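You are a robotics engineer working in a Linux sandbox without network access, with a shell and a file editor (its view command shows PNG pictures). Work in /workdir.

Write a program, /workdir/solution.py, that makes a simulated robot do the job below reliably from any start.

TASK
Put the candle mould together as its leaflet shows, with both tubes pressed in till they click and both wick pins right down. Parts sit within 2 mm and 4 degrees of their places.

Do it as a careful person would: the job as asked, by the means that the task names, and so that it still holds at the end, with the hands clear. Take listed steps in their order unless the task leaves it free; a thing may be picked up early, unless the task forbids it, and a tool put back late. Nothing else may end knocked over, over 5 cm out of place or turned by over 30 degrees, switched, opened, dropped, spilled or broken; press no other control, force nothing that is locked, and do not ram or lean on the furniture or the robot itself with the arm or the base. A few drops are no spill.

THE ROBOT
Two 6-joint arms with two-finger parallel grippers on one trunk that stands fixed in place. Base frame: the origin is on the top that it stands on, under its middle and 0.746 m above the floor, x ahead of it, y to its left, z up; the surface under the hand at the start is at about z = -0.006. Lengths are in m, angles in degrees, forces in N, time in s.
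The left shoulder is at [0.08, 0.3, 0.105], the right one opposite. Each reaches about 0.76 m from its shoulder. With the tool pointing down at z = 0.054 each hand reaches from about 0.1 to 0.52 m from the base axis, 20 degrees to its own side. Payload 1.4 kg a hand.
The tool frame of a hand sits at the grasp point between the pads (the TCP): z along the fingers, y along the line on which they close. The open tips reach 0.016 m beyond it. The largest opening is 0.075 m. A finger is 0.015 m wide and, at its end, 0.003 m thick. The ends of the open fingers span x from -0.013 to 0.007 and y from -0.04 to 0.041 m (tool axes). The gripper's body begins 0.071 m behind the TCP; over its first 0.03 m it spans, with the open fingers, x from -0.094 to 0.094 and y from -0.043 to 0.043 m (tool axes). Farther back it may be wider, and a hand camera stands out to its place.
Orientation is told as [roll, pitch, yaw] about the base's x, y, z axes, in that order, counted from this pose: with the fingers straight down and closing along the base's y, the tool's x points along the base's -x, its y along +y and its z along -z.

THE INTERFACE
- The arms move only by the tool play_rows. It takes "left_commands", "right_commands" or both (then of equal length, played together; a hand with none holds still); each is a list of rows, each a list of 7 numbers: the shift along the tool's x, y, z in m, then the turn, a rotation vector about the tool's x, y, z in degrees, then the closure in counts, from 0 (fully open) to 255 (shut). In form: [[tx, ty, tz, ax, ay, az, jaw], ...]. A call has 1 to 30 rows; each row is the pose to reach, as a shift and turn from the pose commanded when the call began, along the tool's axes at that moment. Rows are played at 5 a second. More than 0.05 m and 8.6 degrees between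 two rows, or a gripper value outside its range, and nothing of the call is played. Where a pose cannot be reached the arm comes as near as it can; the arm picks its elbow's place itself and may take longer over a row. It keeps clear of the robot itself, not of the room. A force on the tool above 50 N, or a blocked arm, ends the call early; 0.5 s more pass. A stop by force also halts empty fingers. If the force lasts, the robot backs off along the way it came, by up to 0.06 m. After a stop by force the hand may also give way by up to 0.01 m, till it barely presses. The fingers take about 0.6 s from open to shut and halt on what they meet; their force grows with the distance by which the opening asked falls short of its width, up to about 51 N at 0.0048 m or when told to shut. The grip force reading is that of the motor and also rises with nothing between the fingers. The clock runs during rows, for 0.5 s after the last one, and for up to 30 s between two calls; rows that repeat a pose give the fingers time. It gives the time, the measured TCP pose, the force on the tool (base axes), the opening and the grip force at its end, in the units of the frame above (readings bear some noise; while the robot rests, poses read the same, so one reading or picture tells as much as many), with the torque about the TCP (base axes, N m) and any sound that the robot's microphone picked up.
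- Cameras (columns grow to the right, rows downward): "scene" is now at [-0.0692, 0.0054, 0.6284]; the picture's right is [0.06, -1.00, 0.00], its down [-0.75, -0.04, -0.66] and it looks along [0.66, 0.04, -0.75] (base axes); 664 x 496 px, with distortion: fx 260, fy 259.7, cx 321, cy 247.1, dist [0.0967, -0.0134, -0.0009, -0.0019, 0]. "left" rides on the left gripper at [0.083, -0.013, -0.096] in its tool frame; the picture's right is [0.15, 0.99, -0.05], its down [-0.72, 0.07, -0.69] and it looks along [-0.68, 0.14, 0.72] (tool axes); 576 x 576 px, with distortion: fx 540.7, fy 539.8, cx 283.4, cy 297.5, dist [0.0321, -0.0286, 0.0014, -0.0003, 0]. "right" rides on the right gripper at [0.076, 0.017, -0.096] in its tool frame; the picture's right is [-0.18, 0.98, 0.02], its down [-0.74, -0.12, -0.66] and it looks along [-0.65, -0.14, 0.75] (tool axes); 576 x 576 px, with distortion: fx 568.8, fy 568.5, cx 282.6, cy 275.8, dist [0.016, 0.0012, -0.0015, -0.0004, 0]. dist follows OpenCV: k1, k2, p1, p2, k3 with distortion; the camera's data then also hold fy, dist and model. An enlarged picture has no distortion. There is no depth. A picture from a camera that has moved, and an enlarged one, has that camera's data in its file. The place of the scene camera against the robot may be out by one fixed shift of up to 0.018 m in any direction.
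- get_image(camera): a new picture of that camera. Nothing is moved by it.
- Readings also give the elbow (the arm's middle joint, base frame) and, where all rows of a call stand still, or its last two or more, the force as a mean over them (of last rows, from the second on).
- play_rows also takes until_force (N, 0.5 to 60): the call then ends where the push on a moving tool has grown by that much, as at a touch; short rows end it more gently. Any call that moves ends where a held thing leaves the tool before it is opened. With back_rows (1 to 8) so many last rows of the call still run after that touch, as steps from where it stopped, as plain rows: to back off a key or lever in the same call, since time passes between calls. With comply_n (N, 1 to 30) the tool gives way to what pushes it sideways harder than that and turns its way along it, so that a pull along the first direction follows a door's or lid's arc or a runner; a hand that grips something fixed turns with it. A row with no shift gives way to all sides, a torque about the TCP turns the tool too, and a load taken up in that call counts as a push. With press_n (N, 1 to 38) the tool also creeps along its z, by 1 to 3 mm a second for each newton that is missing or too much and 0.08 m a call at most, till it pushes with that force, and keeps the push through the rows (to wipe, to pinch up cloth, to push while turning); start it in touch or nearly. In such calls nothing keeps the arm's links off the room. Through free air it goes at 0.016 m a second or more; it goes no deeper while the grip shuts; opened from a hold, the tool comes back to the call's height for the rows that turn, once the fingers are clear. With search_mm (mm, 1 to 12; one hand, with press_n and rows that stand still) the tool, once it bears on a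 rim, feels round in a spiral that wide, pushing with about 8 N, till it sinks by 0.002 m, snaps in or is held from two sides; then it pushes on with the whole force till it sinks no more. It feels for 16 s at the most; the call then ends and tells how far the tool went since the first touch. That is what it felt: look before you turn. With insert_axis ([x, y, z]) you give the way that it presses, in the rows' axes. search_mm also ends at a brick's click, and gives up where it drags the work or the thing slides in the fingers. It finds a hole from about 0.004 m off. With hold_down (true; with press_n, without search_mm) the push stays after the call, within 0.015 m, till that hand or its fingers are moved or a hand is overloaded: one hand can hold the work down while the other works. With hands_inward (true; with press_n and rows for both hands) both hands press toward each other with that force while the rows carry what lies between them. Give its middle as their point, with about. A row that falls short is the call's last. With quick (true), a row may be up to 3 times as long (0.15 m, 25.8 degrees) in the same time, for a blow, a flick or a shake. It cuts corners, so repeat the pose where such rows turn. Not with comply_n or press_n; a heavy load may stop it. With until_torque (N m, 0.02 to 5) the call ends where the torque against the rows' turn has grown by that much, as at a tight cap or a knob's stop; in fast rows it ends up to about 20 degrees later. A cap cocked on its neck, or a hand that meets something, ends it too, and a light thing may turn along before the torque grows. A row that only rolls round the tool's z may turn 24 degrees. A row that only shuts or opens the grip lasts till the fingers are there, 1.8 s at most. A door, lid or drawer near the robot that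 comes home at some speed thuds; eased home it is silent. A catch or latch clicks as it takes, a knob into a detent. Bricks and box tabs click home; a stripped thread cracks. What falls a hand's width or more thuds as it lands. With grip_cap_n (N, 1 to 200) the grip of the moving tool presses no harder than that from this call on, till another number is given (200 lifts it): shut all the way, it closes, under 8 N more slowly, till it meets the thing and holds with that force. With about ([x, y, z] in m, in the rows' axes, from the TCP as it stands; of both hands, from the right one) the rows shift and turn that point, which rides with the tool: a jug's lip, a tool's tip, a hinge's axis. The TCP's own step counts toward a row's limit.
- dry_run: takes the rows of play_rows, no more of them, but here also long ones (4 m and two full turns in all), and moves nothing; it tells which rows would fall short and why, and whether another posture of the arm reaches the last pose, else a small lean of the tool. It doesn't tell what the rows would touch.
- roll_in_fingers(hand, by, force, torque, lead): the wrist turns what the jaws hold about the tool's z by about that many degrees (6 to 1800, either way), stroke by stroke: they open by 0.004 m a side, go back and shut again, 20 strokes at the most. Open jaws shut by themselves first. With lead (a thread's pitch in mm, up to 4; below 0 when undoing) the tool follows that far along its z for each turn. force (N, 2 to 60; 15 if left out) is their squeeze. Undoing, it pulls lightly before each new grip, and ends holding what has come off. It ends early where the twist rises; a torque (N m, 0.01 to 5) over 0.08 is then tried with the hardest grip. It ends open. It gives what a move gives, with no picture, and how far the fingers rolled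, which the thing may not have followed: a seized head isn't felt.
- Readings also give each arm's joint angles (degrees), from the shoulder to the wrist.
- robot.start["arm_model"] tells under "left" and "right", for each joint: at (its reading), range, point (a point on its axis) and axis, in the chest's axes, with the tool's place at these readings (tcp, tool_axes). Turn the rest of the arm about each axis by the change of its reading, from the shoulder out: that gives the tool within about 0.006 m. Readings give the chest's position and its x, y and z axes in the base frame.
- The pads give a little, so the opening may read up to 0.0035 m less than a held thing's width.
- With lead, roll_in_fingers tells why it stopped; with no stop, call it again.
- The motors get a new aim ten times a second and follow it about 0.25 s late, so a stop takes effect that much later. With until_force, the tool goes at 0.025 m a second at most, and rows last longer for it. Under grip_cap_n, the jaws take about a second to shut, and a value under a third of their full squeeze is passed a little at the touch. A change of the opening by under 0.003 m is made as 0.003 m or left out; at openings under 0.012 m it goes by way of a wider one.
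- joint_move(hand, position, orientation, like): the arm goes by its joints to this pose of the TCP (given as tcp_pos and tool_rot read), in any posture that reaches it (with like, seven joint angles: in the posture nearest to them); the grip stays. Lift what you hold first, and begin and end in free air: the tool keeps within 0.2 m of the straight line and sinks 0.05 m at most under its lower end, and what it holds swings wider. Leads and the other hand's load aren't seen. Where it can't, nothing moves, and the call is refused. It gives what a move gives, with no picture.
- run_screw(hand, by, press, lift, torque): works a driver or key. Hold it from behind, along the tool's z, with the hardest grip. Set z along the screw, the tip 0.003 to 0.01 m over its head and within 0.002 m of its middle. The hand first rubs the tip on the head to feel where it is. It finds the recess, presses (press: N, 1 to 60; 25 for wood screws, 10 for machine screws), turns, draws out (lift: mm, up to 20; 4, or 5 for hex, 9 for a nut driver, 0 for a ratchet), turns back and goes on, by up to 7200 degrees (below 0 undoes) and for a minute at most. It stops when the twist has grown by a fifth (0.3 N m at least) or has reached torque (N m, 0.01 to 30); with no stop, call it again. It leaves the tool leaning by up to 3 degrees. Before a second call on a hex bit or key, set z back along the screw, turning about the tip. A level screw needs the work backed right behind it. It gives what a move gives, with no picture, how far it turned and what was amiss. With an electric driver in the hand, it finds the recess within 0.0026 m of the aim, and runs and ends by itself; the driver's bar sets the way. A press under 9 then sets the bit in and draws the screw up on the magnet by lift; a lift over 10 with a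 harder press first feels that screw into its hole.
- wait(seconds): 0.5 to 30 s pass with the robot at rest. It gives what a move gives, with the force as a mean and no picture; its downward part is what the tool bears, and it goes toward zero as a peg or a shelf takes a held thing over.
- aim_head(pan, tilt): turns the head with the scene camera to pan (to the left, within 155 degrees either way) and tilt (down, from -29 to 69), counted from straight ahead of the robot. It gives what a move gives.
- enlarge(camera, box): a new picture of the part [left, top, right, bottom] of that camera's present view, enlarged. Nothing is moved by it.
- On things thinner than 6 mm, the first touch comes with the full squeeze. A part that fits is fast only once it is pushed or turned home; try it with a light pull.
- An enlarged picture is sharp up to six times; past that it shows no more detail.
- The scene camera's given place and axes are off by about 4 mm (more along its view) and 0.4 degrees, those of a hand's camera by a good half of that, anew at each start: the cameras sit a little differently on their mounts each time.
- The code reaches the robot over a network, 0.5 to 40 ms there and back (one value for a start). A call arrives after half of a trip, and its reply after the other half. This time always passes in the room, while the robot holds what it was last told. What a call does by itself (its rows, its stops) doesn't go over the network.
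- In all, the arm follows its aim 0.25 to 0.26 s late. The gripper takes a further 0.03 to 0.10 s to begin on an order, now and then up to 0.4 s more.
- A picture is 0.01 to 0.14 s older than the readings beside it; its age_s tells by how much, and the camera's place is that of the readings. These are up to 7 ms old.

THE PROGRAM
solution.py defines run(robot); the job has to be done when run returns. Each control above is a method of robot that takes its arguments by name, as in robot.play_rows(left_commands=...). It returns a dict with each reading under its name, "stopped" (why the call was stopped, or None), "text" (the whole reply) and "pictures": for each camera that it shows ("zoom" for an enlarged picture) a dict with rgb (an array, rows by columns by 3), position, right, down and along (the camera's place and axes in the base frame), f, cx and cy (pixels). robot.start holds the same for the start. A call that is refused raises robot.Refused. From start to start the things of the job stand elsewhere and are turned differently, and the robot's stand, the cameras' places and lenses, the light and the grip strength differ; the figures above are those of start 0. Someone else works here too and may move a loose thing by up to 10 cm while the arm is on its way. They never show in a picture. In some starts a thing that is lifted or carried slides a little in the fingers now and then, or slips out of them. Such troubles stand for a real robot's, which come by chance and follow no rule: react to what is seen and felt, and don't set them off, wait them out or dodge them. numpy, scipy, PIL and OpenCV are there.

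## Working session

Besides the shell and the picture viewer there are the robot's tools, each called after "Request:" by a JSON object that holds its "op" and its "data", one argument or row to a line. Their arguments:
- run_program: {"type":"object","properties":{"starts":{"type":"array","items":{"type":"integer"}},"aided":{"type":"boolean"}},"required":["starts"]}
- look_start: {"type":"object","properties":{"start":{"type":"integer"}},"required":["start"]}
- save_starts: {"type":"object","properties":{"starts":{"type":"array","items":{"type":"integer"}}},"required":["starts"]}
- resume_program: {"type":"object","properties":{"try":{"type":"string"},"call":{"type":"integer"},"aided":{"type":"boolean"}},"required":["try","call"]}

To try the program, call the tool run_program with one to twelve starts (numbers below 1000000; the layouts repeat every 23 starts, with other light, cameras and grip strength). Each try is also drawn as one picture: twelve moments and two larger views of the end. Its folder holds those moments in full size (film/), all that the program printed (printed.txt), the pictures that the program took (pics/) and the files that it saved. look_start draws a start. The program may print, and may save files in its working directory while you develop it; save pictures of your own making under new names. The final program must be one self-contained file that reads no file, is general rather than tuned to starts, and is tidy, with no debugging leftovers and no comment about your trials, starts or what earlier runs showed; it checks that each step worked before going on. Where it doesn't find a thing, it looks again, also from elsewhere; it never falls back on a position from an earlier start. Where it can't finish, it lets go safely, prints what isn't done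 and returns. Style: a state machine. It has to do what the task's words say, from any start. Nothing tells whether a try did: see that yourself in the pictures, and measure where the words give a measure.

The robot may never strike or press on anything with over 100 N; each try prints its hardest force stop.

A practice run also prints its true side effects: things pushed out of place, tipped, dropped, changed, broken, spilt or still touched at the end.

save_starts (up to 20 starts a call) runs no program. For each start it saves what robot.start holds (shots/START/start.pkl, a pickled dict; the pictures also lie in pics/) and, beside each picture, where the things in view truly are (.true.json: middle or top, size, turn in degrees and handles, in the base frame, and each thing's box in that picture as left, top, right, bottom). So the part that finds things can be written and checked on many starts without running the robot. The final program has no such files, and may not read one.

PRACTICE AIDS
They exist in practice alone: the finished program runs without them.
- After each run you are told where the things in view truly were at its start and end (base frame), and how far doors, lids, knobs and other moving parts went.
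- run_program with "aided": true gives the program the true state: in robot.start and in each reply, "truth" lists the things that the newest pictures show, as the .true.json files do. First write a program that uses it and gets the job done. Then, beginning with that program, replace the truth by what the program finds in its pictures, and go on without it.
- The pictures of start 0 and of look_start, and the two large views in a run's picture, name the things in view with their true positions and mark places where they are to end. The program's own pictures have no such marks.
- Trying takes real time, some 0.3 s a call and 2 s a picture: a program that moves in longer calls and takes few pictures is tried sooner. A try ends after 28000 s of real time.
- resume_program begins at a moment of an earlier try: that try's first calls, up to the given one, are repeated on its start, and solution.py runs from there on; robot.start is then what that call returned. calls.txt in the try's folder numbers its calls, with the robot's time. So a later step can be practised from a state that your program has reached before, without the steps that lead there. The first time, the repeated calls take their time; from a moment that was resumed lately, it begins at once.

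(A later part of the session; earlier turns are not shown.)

```bash
cd /workdir && ls && wc -l src/*.py && cat build.sh && cat summ.py && cat dev.py && cat calls.py
```

```text
build.sh
calls.py
dev.py
ed.py
handerr.pkl
mont.py
pics
runs
shots
show.py
show2.py
solution.py
src
start0
summ.py
t1.py
t_col.py
t_dims.py
t_err.py
t_fine.py
t_geo.py
t_hand0.py
t_hand1.py
t_hand2.py
t_leaf.py
t_reach.py
t_search.py
tile.py
v
x_fine.py
x_in.py
x_over.py
   94 src/a_geom.py
  135 src/b2_models.py
   84 src/b_shape.py
  388 src/c_vision.py
  258 src/d_arm.py
   20 src/dev_draw.py
   43 src/dev_models.py
   35 src/dev_trace.py
  264 src/dev_vision_old.py
  211 src/e_bench.py
  164 src/f_plan.py
  318 src/g_job.py
   36 src/kin0.py
 2050 total
#!/bin/bash
# usage: build.sh [extra files appended]  (dev build with tracing);  build.sh final
cd /workdir
SRC="src/a_geom.py src/b_shape.py src/b2_models.py src/c_vision.py src/d_arm.py $(ls src/e_*.py src/f_*.py src/g_*.py 2>/dev/null)"
if [ "$1" = final ]; then cat $SRC | grep -v '^ *trace(' > solution.py
else cat $SRC src/dev_draw.py src/dev_trace.py "$@" > solution.py; fi
python3 -c "import ast;ast.parse(open('solution.py').read())"
import sys,glob,re
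for d in sorted(glob.glob(f'runs/{sys.argv[1]}*'),key=lambda d:int(d.split('start')[1])):
    L=open(d+'/trace.txt').read().split('\n')[:-1];o=[];n=0
    for l in L:
        w=l.split()
        if w[2]=='chosen':o.append('\n   %s %s c%s t%d'%(w[3],w[4][0],w[5],float(w[6])));n=0
        elif w[2]=='track':n+=1
        elif w[2]=='RESULT':o.append('=> %s n%d'%('/'.join(w[4:7]),n))
        elif w[2]=='SETBACK':o.append('[#%s %s]'%(w[0],' '.join(w[3:])[:70]))
        elif w[2]=='!!' and 'heard: None' not in l:o.append('<%s>'%l.split('heard: ')[1])
        elif w[2]=='FINAL':o.append('\n   '+' '.join(w[2:]))
    s=' '.join(o)
    if len(sys.argv)<3 and '[#' not in s:s=re.sub(r'\n +',' | ',s).replace('<snap> ','').replace('=> ','')
    print(d[5:],L[-1].split()[:2],s)
# offline helpers: load(run, tag) -> views, bodies, others ; python3 dev.py RUN tag [tag...] draws v/a.jpg
import glob,json,sys,pickle,time,os
for f in['a_geom','b_shape','b2_models','c_vision','d_arm']+[os.path.basename(g)[:-3] for g in sorted(glob.glob('src/[efg]_*.py'))]+['dev_draw']: exec(compile(open(f'src/{f}.py').read(),f'src/{f}.py','exec'))
np.set_printoptions(precision=2,suppress=True,linewidth=200,legacy='1.25')
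def trace(*a,**k): print(*a)
def folder(run): return sorted(glob.glob(f'runs/*{run}'))[-1]
def picture(run,n):
    f=sorted(glob.glob(folder(run)+'/pics/*.png'),key=lambda f:int(f.split('/')[-1].split('_')[0]))[n+2][:-3]+'json';p=json.load(open(f));p['rgb']=cv2.imread(f[:-4]+'png')[...,::-1];return p
def unpack(k,T,size,key):
    return Body(k,T,SHAPES.get(k) or(cached_hand(*key) if key else {'wrist':WRIST,'forearm':FOREARM}.get(k) or leaflet_shape(400)),size)
def states(run):
    f=open(folder(run)+'/states.pkl','rb');S={}
    try:
        while 1: s=pickle.load(f);S[s[0]]=s[1:]
    except EOFError: return S
def load(run,tag):
    V,B,O=states(run)[tag];B=[unpack(*b) for b in B]
    return [View(picture(run,n),unpack(*T),m) for n,T,m in V],B,B+[unpack(*b) for b in O]
if __name__=='__main__':
    ims=[]
    for t in sys.argv[2:]:
        V,B,O=load(sys.argv[1],int(t.rstrip('fp')));ims+=[draw(v,B[-1:] if t[-1]=='p' else B,O,text=t,crop=t[-1]!='f') for v in V]
    sheet(ims,'v/a.jpg',min(3,len(ims)),520,460)
import sys,re,glob
f=sorted(glob.glob(f'runs/*{sys.argv[1]}'))[-1];side=sys.argv[2];a,b=int(sys.argv[3]),int(sys.argv[4])
for blk in re.split(r'^#(?=\d+ )',open(f+'/texts.txt').read(),flags=re.M)[1:]:
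    L=blk.split('\n');n=int(L[0].split()[0])
    if a<=n<=b and ('play' in L[0] or 'wait' in L[0] or len(sys.argv)>5):
        print(L[0][:45],*[l.split(': ')[1] for l in L if re.match(side+'_(tcp_pos|tool_rot|ft_force|width)',l)],*[l for l in L[1:] if l and not re.match('left|right|chest|head|t:|taken|[0-9.]+ times',l)])
```

```bash
cd /workdir && cat src/g_job.py
```

```text
# --------------------------------------------------------------------------
# The job
# --------------------------------------------------------------------------

PAN_LEVEL = FOOT_TOP + COLLAR_TOP
BRIDGE_LEVEL = PAN_LEVEL + NOTCH - BRIDGE_UNDERSIDE
PIN_LEVEL = BRIDGE_LEVEL + BRIDGE_TOP - KNOB

# The leaflet's order: each kind of part, with its seats in the foot's axes.
LEAFLET = {"tube": [(-PITCH, 0, FOOT_TOP), (PITCH, 0, FOOT_TOP)],
           "pan": [(0, 0, PAN_LEVEL)],
           "bridge": [(0, 0, BRIDGE_LEVEL)],
           "pin": [(-PITCH, 0, PIN_LEVEL), (PITCH, 0, PIN_LEVEL)]}

# Of a part against its seat. point: where it meets the seat; off: that point's level offset;
# aside: the largest such offset along the part; rise: its height over home; angle: its turn
Misfit = collections.namedtuple("Misfit", "point off aside rise angle")


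class Job:
    """A state machine. Each state is a method that gives the next state."""

    PATIENCE = 14           # setbacks in a row, with no part added

    def __init__(self, robot):
        self.link = Link(robot)
        self.arms = [Arm(self.link, side) for side in ("left", "right")]
        self.bench = Bench(self.link, self.arms)
        self.planner = Planner(self.bench)
        self.built = {}
        self.arm = self.part = self.place = self.grip = None
        self.viewers = []
        self.setbacks = 0

    def run(self):
        state = self.prepare
        while state:
            trace("==", state.__name__)
            try:
                state = state()
            except Setback as setback:
                print(f"Setback in {state.__name__}: {setback}")
                trace("SETBACK", setback)
                self.setbacks += 1
                state = self.recover if self.setbacks <= self.PATIENCE else None

    # The part against its seat

    def seat(self, place):
        foot = self.bench.foot
        return pose(foot.T[:3, :3], foot.point(place))

    def goal(self, rise=0.0):
        """The pose in or over its seat that is most like the part's present one. A pin makes
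        for the hole in the bridge until it is in, and then for the middle of its tube."""
        seat, part = self.seat(self.place), self.part
        if part.kind == "pin":
            bridge = self.built[LEAFLET["bridge"][0]]
            holes = bridge.point([(-PITCH, 0, BRIDGE_TOP), (PITCH, 0, BRIDGE_TOP)])
            hole = min(holes, key=lambda p: length(p - seat[:3, 3]))
            seat[2, 3] = hole[2] - KNOB * part.size
            if part.T[2, 3] > hole[2] - 12:
                seat[:2, 3] = hole[:2]
        seat = shifted(seat, Z * rise)
        if part.kind in ROUND:
            return pose(turn(swing(part.T[:3, 2], Z)) @ part.T[:3, :3], seat[:3, 3])
        return min(likenesses(part.kind, seat), key=lambda T: apart(T, part.T)[1])

    def misfit(self):
        goal, part = self.goal(), self.part
        rise = part.T[2, 3] - goal[2, 3]
        if part.kind in ROUND:
            meeting = [(0, 0, max(HANDLING[part.kind].entry - rise / part.size, 0))]
        else:
            meeting = [(-PITCH, 0, 0), (PITCH, 0, 0)]
        off = flat(part.point(meeting) - part.at(goal).point(meeting))
        trace("   misfit", part.kind, off.mean(0)[:2], "aside", max(map(length, off)), "rise", rise, turn_of(part.T @ inverse(goal)), self.arm.read("ft_force"))
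        return Misfit(part.point(meeting).mean(0), off.mean(0), max(map(length, off)), rise,
                      apart(goal, part.T)[1])

    def measure(self, reach=0):
        """The part's misfit, from new pictures."""
        if self.arm.held:
            self.check_grip()
        sunk_pin = self.part.kind == "pin" and self.part.T[2, 3] < 50
        for wide, twist in ((reach, 0.3 if sunk_pin else 4), (16, 12)):
            before = self.part.T
            if self.bench.track(self.part, self.viewers, wide, twist):
                return self.misfit()
            self.part.T = before
        raise Setback(f"the {self.part.kind} isn't seen at the mould")

    def sight(self, part, leeway, reach, twist=4):
        """Corrects a part's pose by the working hand's own camera."""
        view = self.arm.view()
        others = [body for body in self.bench.things() if body is not self.part]
        fit = Fit([(view, part)], {part: leeway}, others)
        support = fit.acquire(reach, twist, 0.03)
        trace("sight", support, fit.drift(), views=[view], bodies=[part], others=others)
        if support < SEEN:
            fit.place(fit.priors)
            raise Setback(f"the {self.arm.side} hand doesn't see the {part.kind}")

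    def check_grip(self):
        width = HANDLING[self.part.kind].width * self.part.size
        if not 0.75 * width < self.arm.opening() < width + 3:
            self.arm.held = None
            raise Setback(f"the {self.part.kind} isn't between the fingers")

    def steer(self, T, stride=5.0):
        """Moves the held part to a pose."""
        self.arm.glide(T @ inverse(self.part.T) @ self.arm.tool(), stride=stride)

    def post_watcher(self, part, postures):
        """Brings the free hand's camera to where it sees a part at the mould from the side."""
        watcher = self.planner.other(self.arm)
        busy = [body for q in postures for body in self.arm.bodies(q)]
        post = self.planner.lookout(watcher, part.balls()[0], busy)
        self.viewers = [self.arm]
        if post is not None:
            self.planner.travel(watcher, post)
            self.viewers.append(watcher)

    # States

    def prepare(self):
        for arm in self.arms:
            arm.find_mount(self.link.start["pictures"][arm.side])
            raised = pose(aimed(0, 30), flat(arm.pivots[0]) + (240, 0, 240))
            arm.follow([arm.posture(raised)[0], arm.parked()], 40)
        self.bench.first_look()
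        self.bench.survey()
        return self.calibrate

    def calibrate(self):
        bench, sightings = self.bench, []
        for arm in self.arms:
            for q in self.planner.tour(arm, 4):
                self.planner.travel(arm, q, margin=45)
                view = arm.view()
                fit = Fit([(view, part) for part in bench.parts], {view.carrier: (10, 3)},
                          bench.things())
                support = fit.acquire(55, 7, 0.07, 3)
                trace("tour", support, sum(fit.count.values()), fit.drift(), views=[view], bodies=bench.parts, others=fit.others)
                if support > SEEN:
                    sightings.append((arm, arm.joints(), view))
            self.planner.travel(arm, arm.parked(), margin=45)
        bench.calibrate(sightings)
        return self.choose

    def survey(self):
        for arm in sorted(self.arms, key=lambda arm: arm is self.arm):
            self.planner.park(arm)
        self.bench.survey()
        return self.choose

    def choose(self):
        for kind, places in LEAFLET.items():
            empty = [place for place in places if place not in self.built]
            if empty:
                break
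        else:
            return None
        parts = [part for part in self.bench.loose() if part.kind == kind]
        options = [(cost, arm, grip, part, place) for part in parts for place in empty
                   for cost, arm, grip in self.planner.grasps(part, self.seat(place))]
        if not options:
            raise Setback(f"no {kind} can be taken")
        cost, self.arm, self.grip, self.part, self.place = min(options, key=lambda o: o[0])
        trace("chosen", kind, self.arm.side, cost, 180 - slant(self.grip), self.place, len(options))
        return self.approach

    def approach(self):
        arm, part, how = self.arm, self.part, HANDLING[self.part.kind]
        rise = (part.shape.high[2] - how.height) * part.size + 40
        self.planner.travel(arm, arm.leaning(shifted(part.T @ self.grip, Z * rise)))
        return self.grasp

    def grasp(self):
        arm, how = self.arm, HANDLING[self.part.kind]
        seen = self.part.at(self.part.T)
        leeway = (4, 1 if seen.kind == "pin" else (0.5, 0.5, 3))
        self.sight(seen, leeway, 10)
        arm.open_to(how.wide)
        T = seen.T @ self.grip
        arm.glide(shifted(T, Z * (arm.tool()[2, 3] - T[2, 3] - 15)), T, stride=8)
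        for _ in range(5):
            self.sight(seen, leeway, 5)
            off = (seen.T @ self.grip - arm.tool())[:3, 3]
            trace("   off", off @ arm.tool()[:3, :3], turn_of(inverse(arm.tool()) @ seen.T @ self.grip))
            if (np.abs(off @ arm.tool()[:3, :3]) < (2.2, 1.3, 1.8)).all():
                break
            if length(off) > 10:
                raise Setback(f"the {arm.side} hand doesn't get to the {seen.kind}")
            arm.nudge(arm.tool()[:3, 3], off)
        arm.open_to(0)
        self.part.T, arm.held, self.link.clicks = seen.T, self.part, 0
        trace("   gripped", arm.opening(), how.width * seen.size, arm.read("gripper_force"))
        self.check_grip()
        return self.lift

    def lift(self):
        part = self.part
        self.steer(shifted(part.T, part.T[:3, 2] * (52 if part.kind == "pin" else 25)), 8)
        self.check_grip()
        self.sight(part, (4, 5), 10, 8)
        return self.carry

    def carry(self):
        arm, part, how = self.arm, self.part, HANDLING[self.part.kind]
        grip = inverse(part.T) @ arm.tool()
        cost, goal = self.planner.placing(arm, part, grip, self.seat(self.place))
        if cost == np.inf:
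            raise Setback(f"the {part.kind} can't be brought to its seat as it is held")
        over = shifted(goal, Z * (how.entry * part.size + 14))
        postures = [arm.leaning(T @ grip) for T in (over, goal, shifted(goal, Z * 60))]
        self.post_watcher(part.at(shifted(over, -Z * 10)), postures)
        self.planner.travel(arm, postures[0])
        return self.align

    def align(self):
        how = HANDLING[self.part.kind]
        hover = how.entry * self.part.size + 3.5
        misfit = self.measure(12)
        for attempt in range(16):
            high = misfit.rise - hover
            if misfit.angle > 1.2 or high > 8:
                self.steer(self.goal(hover + 1))
            elif misfit.aside > how.play * (1 + attempt / 20) or abs(high) > 2.5:
                self.arm.nudge(misfit.point, -misfit.off - Z * high * (abs(high) > 1.5))
            else:
                return self.enter
            misfit = self.measure()
        raise Setback(f"the {self.part.kind} doesn't come over its seat")

    def enter(self):
        """Lowers the part, without force, till it is past the mouth of its seat."""
        mouth = HANDLING[self.part.kind].entry * self.part.size
        depth = mouth - 8 if self.part.kind in ROUND else 0.5
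        misfit = self.misfit()
        for _ in range(2):
            self.arm.nudge(misfit.point, Z * (depth - misfit.rise) - 0.5 * misfit.off)
            misfit = self.measure(4)
            if misfit.rise < mouth - 3.5:
                return self.press if self.part.kind in ROUND else self.centre
        raise Setback(f"the {self.part.kind} doesn't enter its seat")

    def press(self):
        """Pushes a tube till it clicks, or a pin till its knob is down, no harder than needed."""
        arm, tube = self.arm, self.part.kind == "tube"
        force, misfit = 24 if tube else 15, self.misfit()
        while force <= 38:
            before = misfit.rise
            arm.press_down(force, 2.4 if before < 15 else 1.4)
            misfit = self.measure(6)
            if misfit.rise < 0.7 and (self.link.clicks or not tube):
                arm.ease_off()
                return self.release if tube else self.centre
            if before - misfit.rise < 3:
                force += 7
            if misfit.rise > 6 and (misfit.aside > 0.8 or misfit.angle > 1.2):
                self.steer(self.goal(misfit.rise))
        raise Setback(f"the {self.part.kind} doesn't go home")

    def centre(self):
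        """Sets the part down in the middle of the play that its seat leaves it."""
        for attempt in range(8):
            misfit = self.measure()
            if misfit.aside < 0.5 + 0.06 * attempt and misfit.rise < 1.2:
                break
            if misfit.aside > length(misfit.off) + 0.4:
                self.steer(self.goal())
            else:
                self.arm.nudge(misfit.point, -misfit.off - Z * np.clip(misfit.rise - 0.7, 0, 1.5))
        return self.release

    def release(self):
        arm, part, how = self.arm, self.part, HANDLING[self.part.kind]
        arm.open_to(how.loose)
        rise = (part.shape.high[2] - how.height) * part.size + 38
        arm.glide(shifted(arm.tool(), Z * rise), stride=8)
        arm.open_to(arm.WIDEST)
        return self.inspect

    def inspect(self):
        misfit = self.measure(5)
        trace("RESULT", self.part.kind, misfit.aside, misfit.rise, misfit.angle)
        if misfit.aside > 1.5 or misfit.rise > 1.2 or misfit.angle > 3:
            raise Setback(f"the {self.part.kind} doesn't sit right")
        self.built[self.place] = self.part
        self.bench.foot.riders.append(self.part)
        self.setbacks = 0
        return self.survey

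    def recover(self):
        """Frees the working hand. If it still holds its part, it tries the seat again."""
        arm = self.arm
        if not arm or np.abs(arm.joints() - arm.parked()).max() < 8:
            self.setbacks += 6
            return self.survey
        arm.ease_off()
        if arm.held:
            self.check_grip()
            arm.glide(shifted(arm.tool(), Z * 30), stride=8)
            self.sight(self.part, (4, 5), 10, 8)
            self.bench.find_mould()
            self.setbacks += 3
            return self.carry
        arm.open_to(max(arm.opening(), HANDLING[self.part.kind].loose))
        arm.glide(shifted(arm.tool(), Z * np.clip(170 - arm.tool()[2, 3], 10, 45)), stride=8)
        arm.open_to(arm.WIDEST)
        return self.survey


def run(robot):
    Job(robot).run()
```

```bash
cd /workdir && cat src/d_arm.py src/f_plan.py
```

```text
# --------------------------------------------------------------------------
# The robot
# --------------------------------------------------------------------------

class Setback(Exception):
    """A step did not go as planned; the job takes stock and tries again."""


class Link:
    """Calls the robot and keeps its newest readings."""

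    def __init__(self, robot):
        self.robot, self.start = robot, robot.start
        self.reading = robot.start
        self.clicks = 0

    def call(self, control, **arguments):
        try:
            reply = getattr(self.robot, control)(**arguments)
        except self.robot.Refused as refusal:
            raise Setback(f"{control} was refused: {refusal}") from refusal
        if "left_tcp_pos" in reply:
            self.reading = reply
            self.clicks += any(sound in str(reply.get("heard")) for sound in ("click", "snap"))
        return reply

    def view(self, camera, carrier, mount, points=None, margin=0.0):
        """A new picture; enlarged to show these points and a margin (mm) round them."""
        if points is None:
            return View(self.call("get_image", camera=camera)["pictures"][camera], carrier, mount)
        lens = self.start["pictures"][camera]
        extent = np.array(lens["rgb"].shape[1::-1])
        p = apply(inverse(carrier.T @ mount), points)
        depth = np.maximum(p[:, 2:], 20)
        slopes = p[:, :2] / depth
        r2 = np.minimum((slopes ** 2).sum(1, keepdims=True), 2)
        k1, k2 = lens.get("dist", (0, 0))[:2]
        pixels = slopes * (1 + k1 * r2 + k2 * r2 ** 2) * lens["f"] + (lens["cx"], lens["cy"])
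        span = np.ptp(pixels, axis=0) + 2 * margin * lens["f"] / depth.mean()
        half = extent / 2 * np.clip((span / extent).max(), 1 / 6, 1)
        middle = np.clip((pixels.min(0) + pixels.max(0)) / 2, half, extent - half)
        box = np.rint([*(middle - half), *(middle + half)]).astype(int).tolist()
        return View(self.call("enlarge", camera=camera, box=box)["pictures"]["zoom"], carrier, mount)


class Arm:
    """One arm. Its poses are true poses in the room: the joint readings are corrected by
    offsets, and the base by a shift, which are learnt from the hand camera's pictures."""

    JOINTS = [0, 1, 3, 4, 5, 6]
    STIFFNESS = np.array([80, 80, 80, 10, 10, 10])          # N m per radian
    WIDEST = 75.0

    def __init__(self, link, side):
        self.link, self.side = link, side
        model = {key: np.array(value, float) for key, value in link.start["arm_model"][side].items()}
        chest = pose(np.transpose(link.start["chest axes"]),
                     np.multiply(link.start["chest position"], 1000))
        self.home, self.limits = model["at"][self.JOINTS], model["range"][self.JOINTS]
        self.pivots = apply(chest, model["point"][self.JOINTS] * 1000)
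        self.axes = unit(model["axis"][self.JOINTS] @ chest[:3, :3].T)
        tool_axes = Rotation.from_matrix(model["tool_axes"].T).as_matrix()
        self.home_tool = chest @ pose(tool_axes, model["tcp"] * 1000)
        self.mount = inverse(self.read_pose()) @ camera_pose(link.start["pictures"][side])
        self.offsets, self.shift = np.zeros(6), np.zeros(3)
        self.jaw, self.held = 0, None

    def find_mount(self, picture):
        """Corrects the camera's place on the hand by where it sees the fingers."""
        camera = Body("camera", self.mount)
        fingers = Body("fingers", np.eye(4), fingers_shape(self.opening()))
        fit = Fit([(View(picture, camera, np.eye(4)), fingers)], {camera: (2.5, 0.25)})
        if fit.acquire(7, zoom=0.04, count=3) > 0.5:
            self.mount = camera.T

    # Readings

    def read(self, name):
        return np.array(self.link.reading[f"{self.side}_{name}"], float)

    def read_pose(self):
        R = Rotation.from_euler("xyz", self.read("tool_rot"), degrees=True).as_matrix()
        return pose(R @ FINGERS_DOWN, self.read("tcp_pos") * 1000)

    def opening(self):
        return float(self.read("width")) * 1000

    def joints(self):
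        return self.solve(self.read_pose(), self.read("joint angles")[self.JOINTS])[0]

    # Kinematics

    def links(self, q):
        """How each link has moved from its place at the start."""
        moves = [np.eye(4)]
        for axis, pivot, angle in zip(self.axes, self.pivots, q - self.home):
            R = turn(axis * angle)
            moves.append(moves[-1] @ pose(R, pivot - R @ pivot))
        return np.array(moves[1:])

    def forward(self, q):
        """The tool's pose as it would be read, and its shift and turn per degree of each joint."""
        links = self.links(q)
        T = links[-1] @ self.home_tool
        axes = np.einsum("nij,nj->ni", links[:, :3, :3], self.axes)
        pivots = np.einsum("nij,nj->ni", links[:, :3, :3], self.pivots) + links[:, :3, 3]
        return T, np.hstack([np.radians(np.cross(axes, T[:3, 3] - pivots)), axes]).T

    def solve(self, goal, q):
        for _ in range(15):
            T, J = self.forward(q)
            error = np.concatenate([goal[:3, 3] - T[:3, 3], turn_of(goal @ inverse(T))])
            if length(error) < 0.01:
                return q, True
            step = np.linalg.solve(J.T @ J + 1e-4 * np.eye(6), J.T @ error)
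            q = q + step * min(1, 30 / np.abs(step).max())
        return q, False

    def tool(self, q=None):
        q = self.joints() if q is None else q
        return shifted(self.forward(q + self.offsets)[0], self.shift)

    def outward(self, point):
        return unit(flat(point - self.pivots[0] - self.shift))

    def radius(self, T):
        return length(flat(T[:3, 3] - self.pivots[0] - self.shift))

    def posture(self, T):
        """The joint readings for a tool pose, and how far they stay from their limits."""
        q = self.home + (self.axes[0, 2] * bearing(self.outward(T[:3, 3])), 0, 20, 0, 0, 0)
        q, solved = self.solve(shifted(T, -self.shift), q)
        q = q - self.offsets
        room = np.minimum(q - self.limits[:, 0], self.limits[:, 1] - q).min()
        return q, room if solved else -90.0

    def leaning(self, T):
        """The posture for a tool pose, with the fingers leant outward as far as it needs."""
        axis = np.cross(self.outward(T[:3, 3]), Z)
        lean = 0.0
        while lean < 50:
            q, room = self.posture(turned(T, axis * lean))
            if room > 1:
                return q
            lean += min(1.5 - room, 8)
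        return None

    def hand(self, T, opening=None):
        opening = round(self.opening() if opening is None else opening)
        return Body(f"{self.side} hand", T, cached_hand(opening, tuple(self.mount[:3, 3].round())))

    def bodies(self, q=None, opening=None):
        """Hand, wrist and forearm."""
        q = self.joints() if q is None else q
        links = [shifted(T, self.shift) for T in self.links(q + self.offsets)]
        forearm = turn(swing(X, self.pivots[3] - self.pivots[2]))
        return [self.hand(links[5] @ self.home_tool, opening),
                Body("wrist", links[3] @ pose(p=self.pivots[4]), WRIST),
                Body("forearm", links[2] @ pose(forearm, self.pivots[2]), FOREARM)]

    def parked(self):
        aside = 40 * np.sign(self.pivots[0, 1])
        place = flat(self.pivots[0]) + self.shift + (heading(aside) + Z) * 240
        return self.posture(pose(aimed(aside, 30), place))[0]

    def viewpoints(self, target, distances):
        """Postures in which the camera has a point in view, clear of the fingers."""
        ahead = bearing(self.outward(target))
        sight = self.mount[:3, :3] @ unit((0, -0.2, 1))
        for aside, tilt, spin, distance in itertools.product(
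                (-40, -20, 0, 20, 40), (12, 24, 36), range(-90, 91, 30), distances):
            R = aimed(ahead + aside, tilt, spin)
            q, room = self.posture(pose(R, target - R @ (self.mount[:3, 3] + sight * distance)))
            if room > 5 and self.radius(self.tool(q)) > 190:
                yield q

    def view(self, points=None, margin=0.0):
        return self.link.view(self.side, self.hand(self.tool()), self.mount, points, margin)

    # Motion

    def play(self, steps, **options):
        rows = [[*map(float, T[:3, 3] / 1000), *map(float, turn_of(T)), self.jaw] for T in steps]
        before = self.tool()
        reply = self.link.call("play_rows", **{f"{self.side}_commands": rows}, **options)
        if self.held:
            self.held.T = self.tool() @ inverse(before) @ self.held.T
        if reply["stopped"]:
            raise Setback(f"the {self.side} arm was stopped: {reply['stopped']}")

    def follow(self, postures, stride):
        """Goes through these postures in rows of at most stride mm."""
        track = [self.joints()]
        for goal in postures:
            start = track[-1]
            poses = [self.forward(start + s * (goal - start))[0] for s in np.linspace(0, 1, 9)]
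            shift, angle = 8 * np.max([apart(a, b) for a, b in zip(poses, poses[1:])], axis=0)
            n = int(1.3 * max(shift / stride, angle / min(7, stride / 2))) + 1
            shares = np.arange(1, n + 1) / n
            shares -= 0.3 * np.sin(2 * np.pi * shares) / (2 * np.pi)
            track += [start + s * (goal - start) for s in shares]
        for i in range(0, len(track) - 1, 30):
            here, *ahead = [self.forward(q)[0] for q in track[i:i + 31]]
            self.play([inverse(here) @ T for T in ahead])

    def glide(self, *goals, stride=10.0):
        """Moves the tool along straight lines."""
        poses = [self.tool()]
        for goal in goals:
            shift, angle = apart(poses[-1], goal)
            n = int(1.4 * max(shift, 3 * angle) / stride) + 1
            poses += [blend(poses[-1], goal, (i + 1) / n) for i in range(n)]
        postures = [self.leaning(T) for T in poses[1:]]
        if any(q is None for q in postures):
            raise Setback(f"a pose is out of the {self.side} arm's reach")
        self.follow(postures, stride)

    def nudge(self, point, shift):
        """Shifts a point that rides with the tool a little, by the three stiff joints alone."""
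        q = self.joints()
        J = self.forward(q + self.offsets)[1][:, :3]
        J = J[:3] + np.radians(np.cross(J[3:].T, point - self.tool(q)[:3, 3])).T
        self.follow([q + np.append(np.linalg.solve(J, shift), np.zeros(3))], 4)

    def press_down(self, force, seconds):
        down = (-self.tool()[2, :3]).tolist()
        self.play([np.eye(4)] * round(5 * seconds), press_n=force, insert_axis=down)

    def ease_off(self):
        """Takes back the strain that pushing has left in the soft joints."""
        for _ in range(3):
            force, q = self.read("ft_force"), self.joints()
            if length(force) < 4:
                return
            J = self.forward(q)[1]
            torques = np.degrees(J[:3]).T @ force / 1000 + J[3:].T @ self.read("torque")
            self.follow([q + 0.9 * np.degrees(torques / self.STIFFNESS)], 10)

    def open_to(self, opening):
        self.held = None
        self.jaw = int(np.clip(round(255 * (1 - opening / self.WIDEST)), 0, 255))
        self.play([np.eye(4)] * 3)


WRIST = block_of((-75, -40, -38), (56, 40, 110))
FOREARM = block_of((0, -35, -35), (240, 35, 45))


@functools.lru_cache(maxsize=None)
def cached_hand(opening, camera):
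    return hand_shape(opening, np.array(camera))


def aimed(azimuth, tilt, spin=0.0):
    """A tool orientation: fingers tilted from straight down toward an azimuth, then spun."""
    return turn(Z * azimuth) @ turn(-Y * tilt) @ FINGERS_DOWN @ turn(Z * spin)



# --------------------------------------------------------------------------
# Planning: grips, viewpoints and ways that keep clear of things
# --------------------------------------------------------------------------

# height: of the grasp point on the part; width: between the pads; wide, loose: the opening to
# take it and to let it go; tilts: of the fingers; entry: how far over its seat it first meets it
Handling = collections.namedtuple("Handling", "height width wide loose tilts entry play")
HANDLING = {"tube": Handling(70, 41.7, 66, 56, (0, 8, 16), 12, 1.0),
            "pan": Handling(19, 56, 75, 68, (0, 8, 16, 24, -8, -16), 7, 0.8),
            "bridge": Handling(19, 16, 36, 27, (0, 8, 16, 24, -8, -16), 13, 0.9),
            "pin": Handling(113, 14.6, 34, 28, (26, 32, 38, 44), 100, 0.8)}
ROUND = ("tube", "pin")


def likenesses(kind, T):
    """The poses that look the same as this one."""
    return [T @ pose(turn(Z * spin)) for spin in range(0, 360, 15 if kind in ROUND else 180)]


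class Planner:
    def __init__(self, bench):
        self.bench = bench

    def other(self, arm):
        return next(other for other in self.bench.arms if other is not arm)

    def obstacles(self, *ignored):
        return [body for body in self.bench.parts + self.bench.leaflets if body not in ignored]

    @staticmethod
    def clearance(bodies, obstacles):
        return min((body.gap(obstacle) for body in bodies for obstacle in obstacles), default=99)

    def hidden(self, points, bodies, eye=None):
        """The share of the points that these bodies hide, from the head if no eye is given."""
        eye = self.bench.head.T[:3, 3] if eye is None else eye
        return float(np.any([body.hides(points, eye) for body in bodies], axis=0).mean())

    # Ways

    def ways(self, arm, start, goal):
        """Ways between two postures, the lowest and most direct first."""
        yield [goal]
        ends = [arm.tool(start), arm.tool(goal)]
        top = max(T[2, 3] for T in ends)
        for rise, draw in ((0, 0), (0, 60), (35, 0), (35, 60), (0, 120), (70, 0), (70, 60),
                           (110, 0), (110, 80), (160, 40), (160, 120)):
            over = [shifted(T, Z * (min(top + rise, 290) - T[2, 3])) for T in ends]
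            drawn = [shifted(T, -arm.outward(T[:3, 3]) * min(draw, arm.radius(T) - 190))
                     for T in over]
            way = [arm.leaning(T) for T in [over[0], *drawn[:2 * bool(draw)], over[1]]]
            if all(q is not None for q in way):
                yield way + [goal]

    def travel(self, arm, goal, margin=22.0):
        """Takes an arm to a posture on a way that keeps a margin, less near the way's ends."""
        start, held = arm.joints(), arm.held
        obstacles = self.obstacles(held) + self.other(arm).bodies()
        in_hand = inverse(arm.tool()) @ held.T if held else None

        def room(q):
            bodies = arm.bodies(q) + ([held.at(arm.tool(q) @ in_hand)] if held else [])
            return min(self.clearance(bodies, obstacles), *[body.height() for body in bodies])

        ends = [(arm.tool(q), room(q)) for q in (start, goal)]

        def lack(way, limit):
            worst = 0.0
            for a, b in zip([start] + way, way):
                shift, angle = apart(arm.tool(a), arm.tool(b))
                for q in np.linspace(a, b, int(max(shift, 2 * angle) / 18) + 2)[1:]:
                    wanted = min(gap - 2 + 0.2 * apart(arm.tool(q), T)[0] for T, gap in ends)
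                    worst = max(worst, min(margin, wanted) - room(q))
                    if worst >= limit:
                        return worst
            return worst

        best, least = None, 0.6 * margin
        for way in self.ways(arm, start, goal):
            lacking = lack(way, least)
            if lacking < least:
                best, least = way, lacking
            if least == 0:
                break
        if best is None:
            raise Setback(f"the {arm.side} arm has no clear way")
        trace("travel", arm.side, len(best), least, [e[1] for e in ends], goal)
        arm.follow(best, 22 if held else 35)

    def park(self, arm):
        if np.abs(arm.joints() - arm.parked()).max() > 8:
            self.travel(arm, arm.parked())

    # Viewpoints

    def tour(self, arm, count):
        """Postures as unlike each other as can be, from which a hand sees the foot."""
        free = [q for q in arm.viewpoints(self.bench.foot.middle(), (280, 380))
                if arm.bodies(q)[0].height() > 120
                and self.clearance(arm.bodies(q), self.obstacles()) > 55]
        chosen = [arm.parked()]
        while free and len(chosen) <= count:
            chosen.append(max(free, key=lambda q: min(length((q - c) * (2, 2, 2, 1, 1, 1))
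                                                      for c in chosen)))
        return sorted(chosen[1:], key=lambda q: q[5])

    def lookout(self, arm, points, busy):
        """A posture from which a hand sees these points from another side than the head does,
        and is out of the way of the busy bodies."""
        target = points.mean(0)
        from_head = unit(self.bench.head.T[:3, 3] - target)
        shown = np.vstack([points, self.bench.foot.balls()[0][::4]])
        ranked = []
        for q in arm.viewpoints(target, (260, 320, 380)):
            eye = apply(arm.tool(q), arm.mount[:3, 3])
            cost = abs(unit(eye - target) @ from_head) + length(eye - target) / 600
            ranked.append((cost + 2 * self.hidden(points, busy + self.bench.loose(), eye), q))
        for _, q in sorted(ranked, key=lambda entry: entry[0]):
            bodies = arm.bodies(q)
            if (bodies[0].height() > 110 and self.clearance(bodies, busy) > 45
                    and self.clearance(bodies, self.obstacles()) > 28
                    and self.hidden(shown, bodies) < 0.05):
                return q
        return None

    # Grips

    def cost(self, arm, part, grip, rise, opening, obstacles):
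        """How awkward it is to hold a part at its place and this far over it."""
        T = part.T @ grip
        if T[:3, 0] @ arm.outward(T[:3, 3]) > 0.5:
            return np.inf
        (low, room), (high, high_room) = arm.posture(T), arm.posture(shifted(T, Z * rise))
        room = min(room, high_room)
        if room < 1.5:
            return np.inf
        bodies = arm.bodies(low, opening)
        gap = self.clearance(bodies + arm.bodies(high, opening), obstacles)
        if gap < 1.5:
            return np.inf
        wrist = (low - arm.home)[4:]
        return (3 / min(room, 10) + 10 / min(gap, 25) + wrist @ wrist / 100 ** 2
                + self.hidden(part.balls()[0], bodies))

    def placing(self, arm, part, grip, seat):
        """The least awkward way to bring a part that is held so to its seat: cost and pose."""
        how = HANDLING[part.kind]
        options = [(self.cost(arm, part.at(T), grip, how.entry * part.size + 14, how.loose,
                              self.obstacles(part)), T) for T in likenesses(part.kind, seat)]
        return min(options, key=lambda option: option[0])

    def grasps(self, part, seat):
        """The ways to take a part to its seat: cost, arm, and the tool's pose on the part."""
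        how = HANDLING[part.kind]
        for arm, tilt in itertools.product(self.bench.arms, how.tilts):
            grip = pose(aimed(0, tilt), Z * how.height * part.size)
            cost = self.placing(arm, part, grip, seat)[0] + abs(tilt) / 25
            if cost < np.inf:
                for spun in likenesses(part.kind, np.eye(4)):
                    taking = self.cost(arm, part, spun @ grip, 10, how.wide, self.obstacles(part))
                    if taking < np.inf:
                        yield cost + taking, arm, spun @ grip
```

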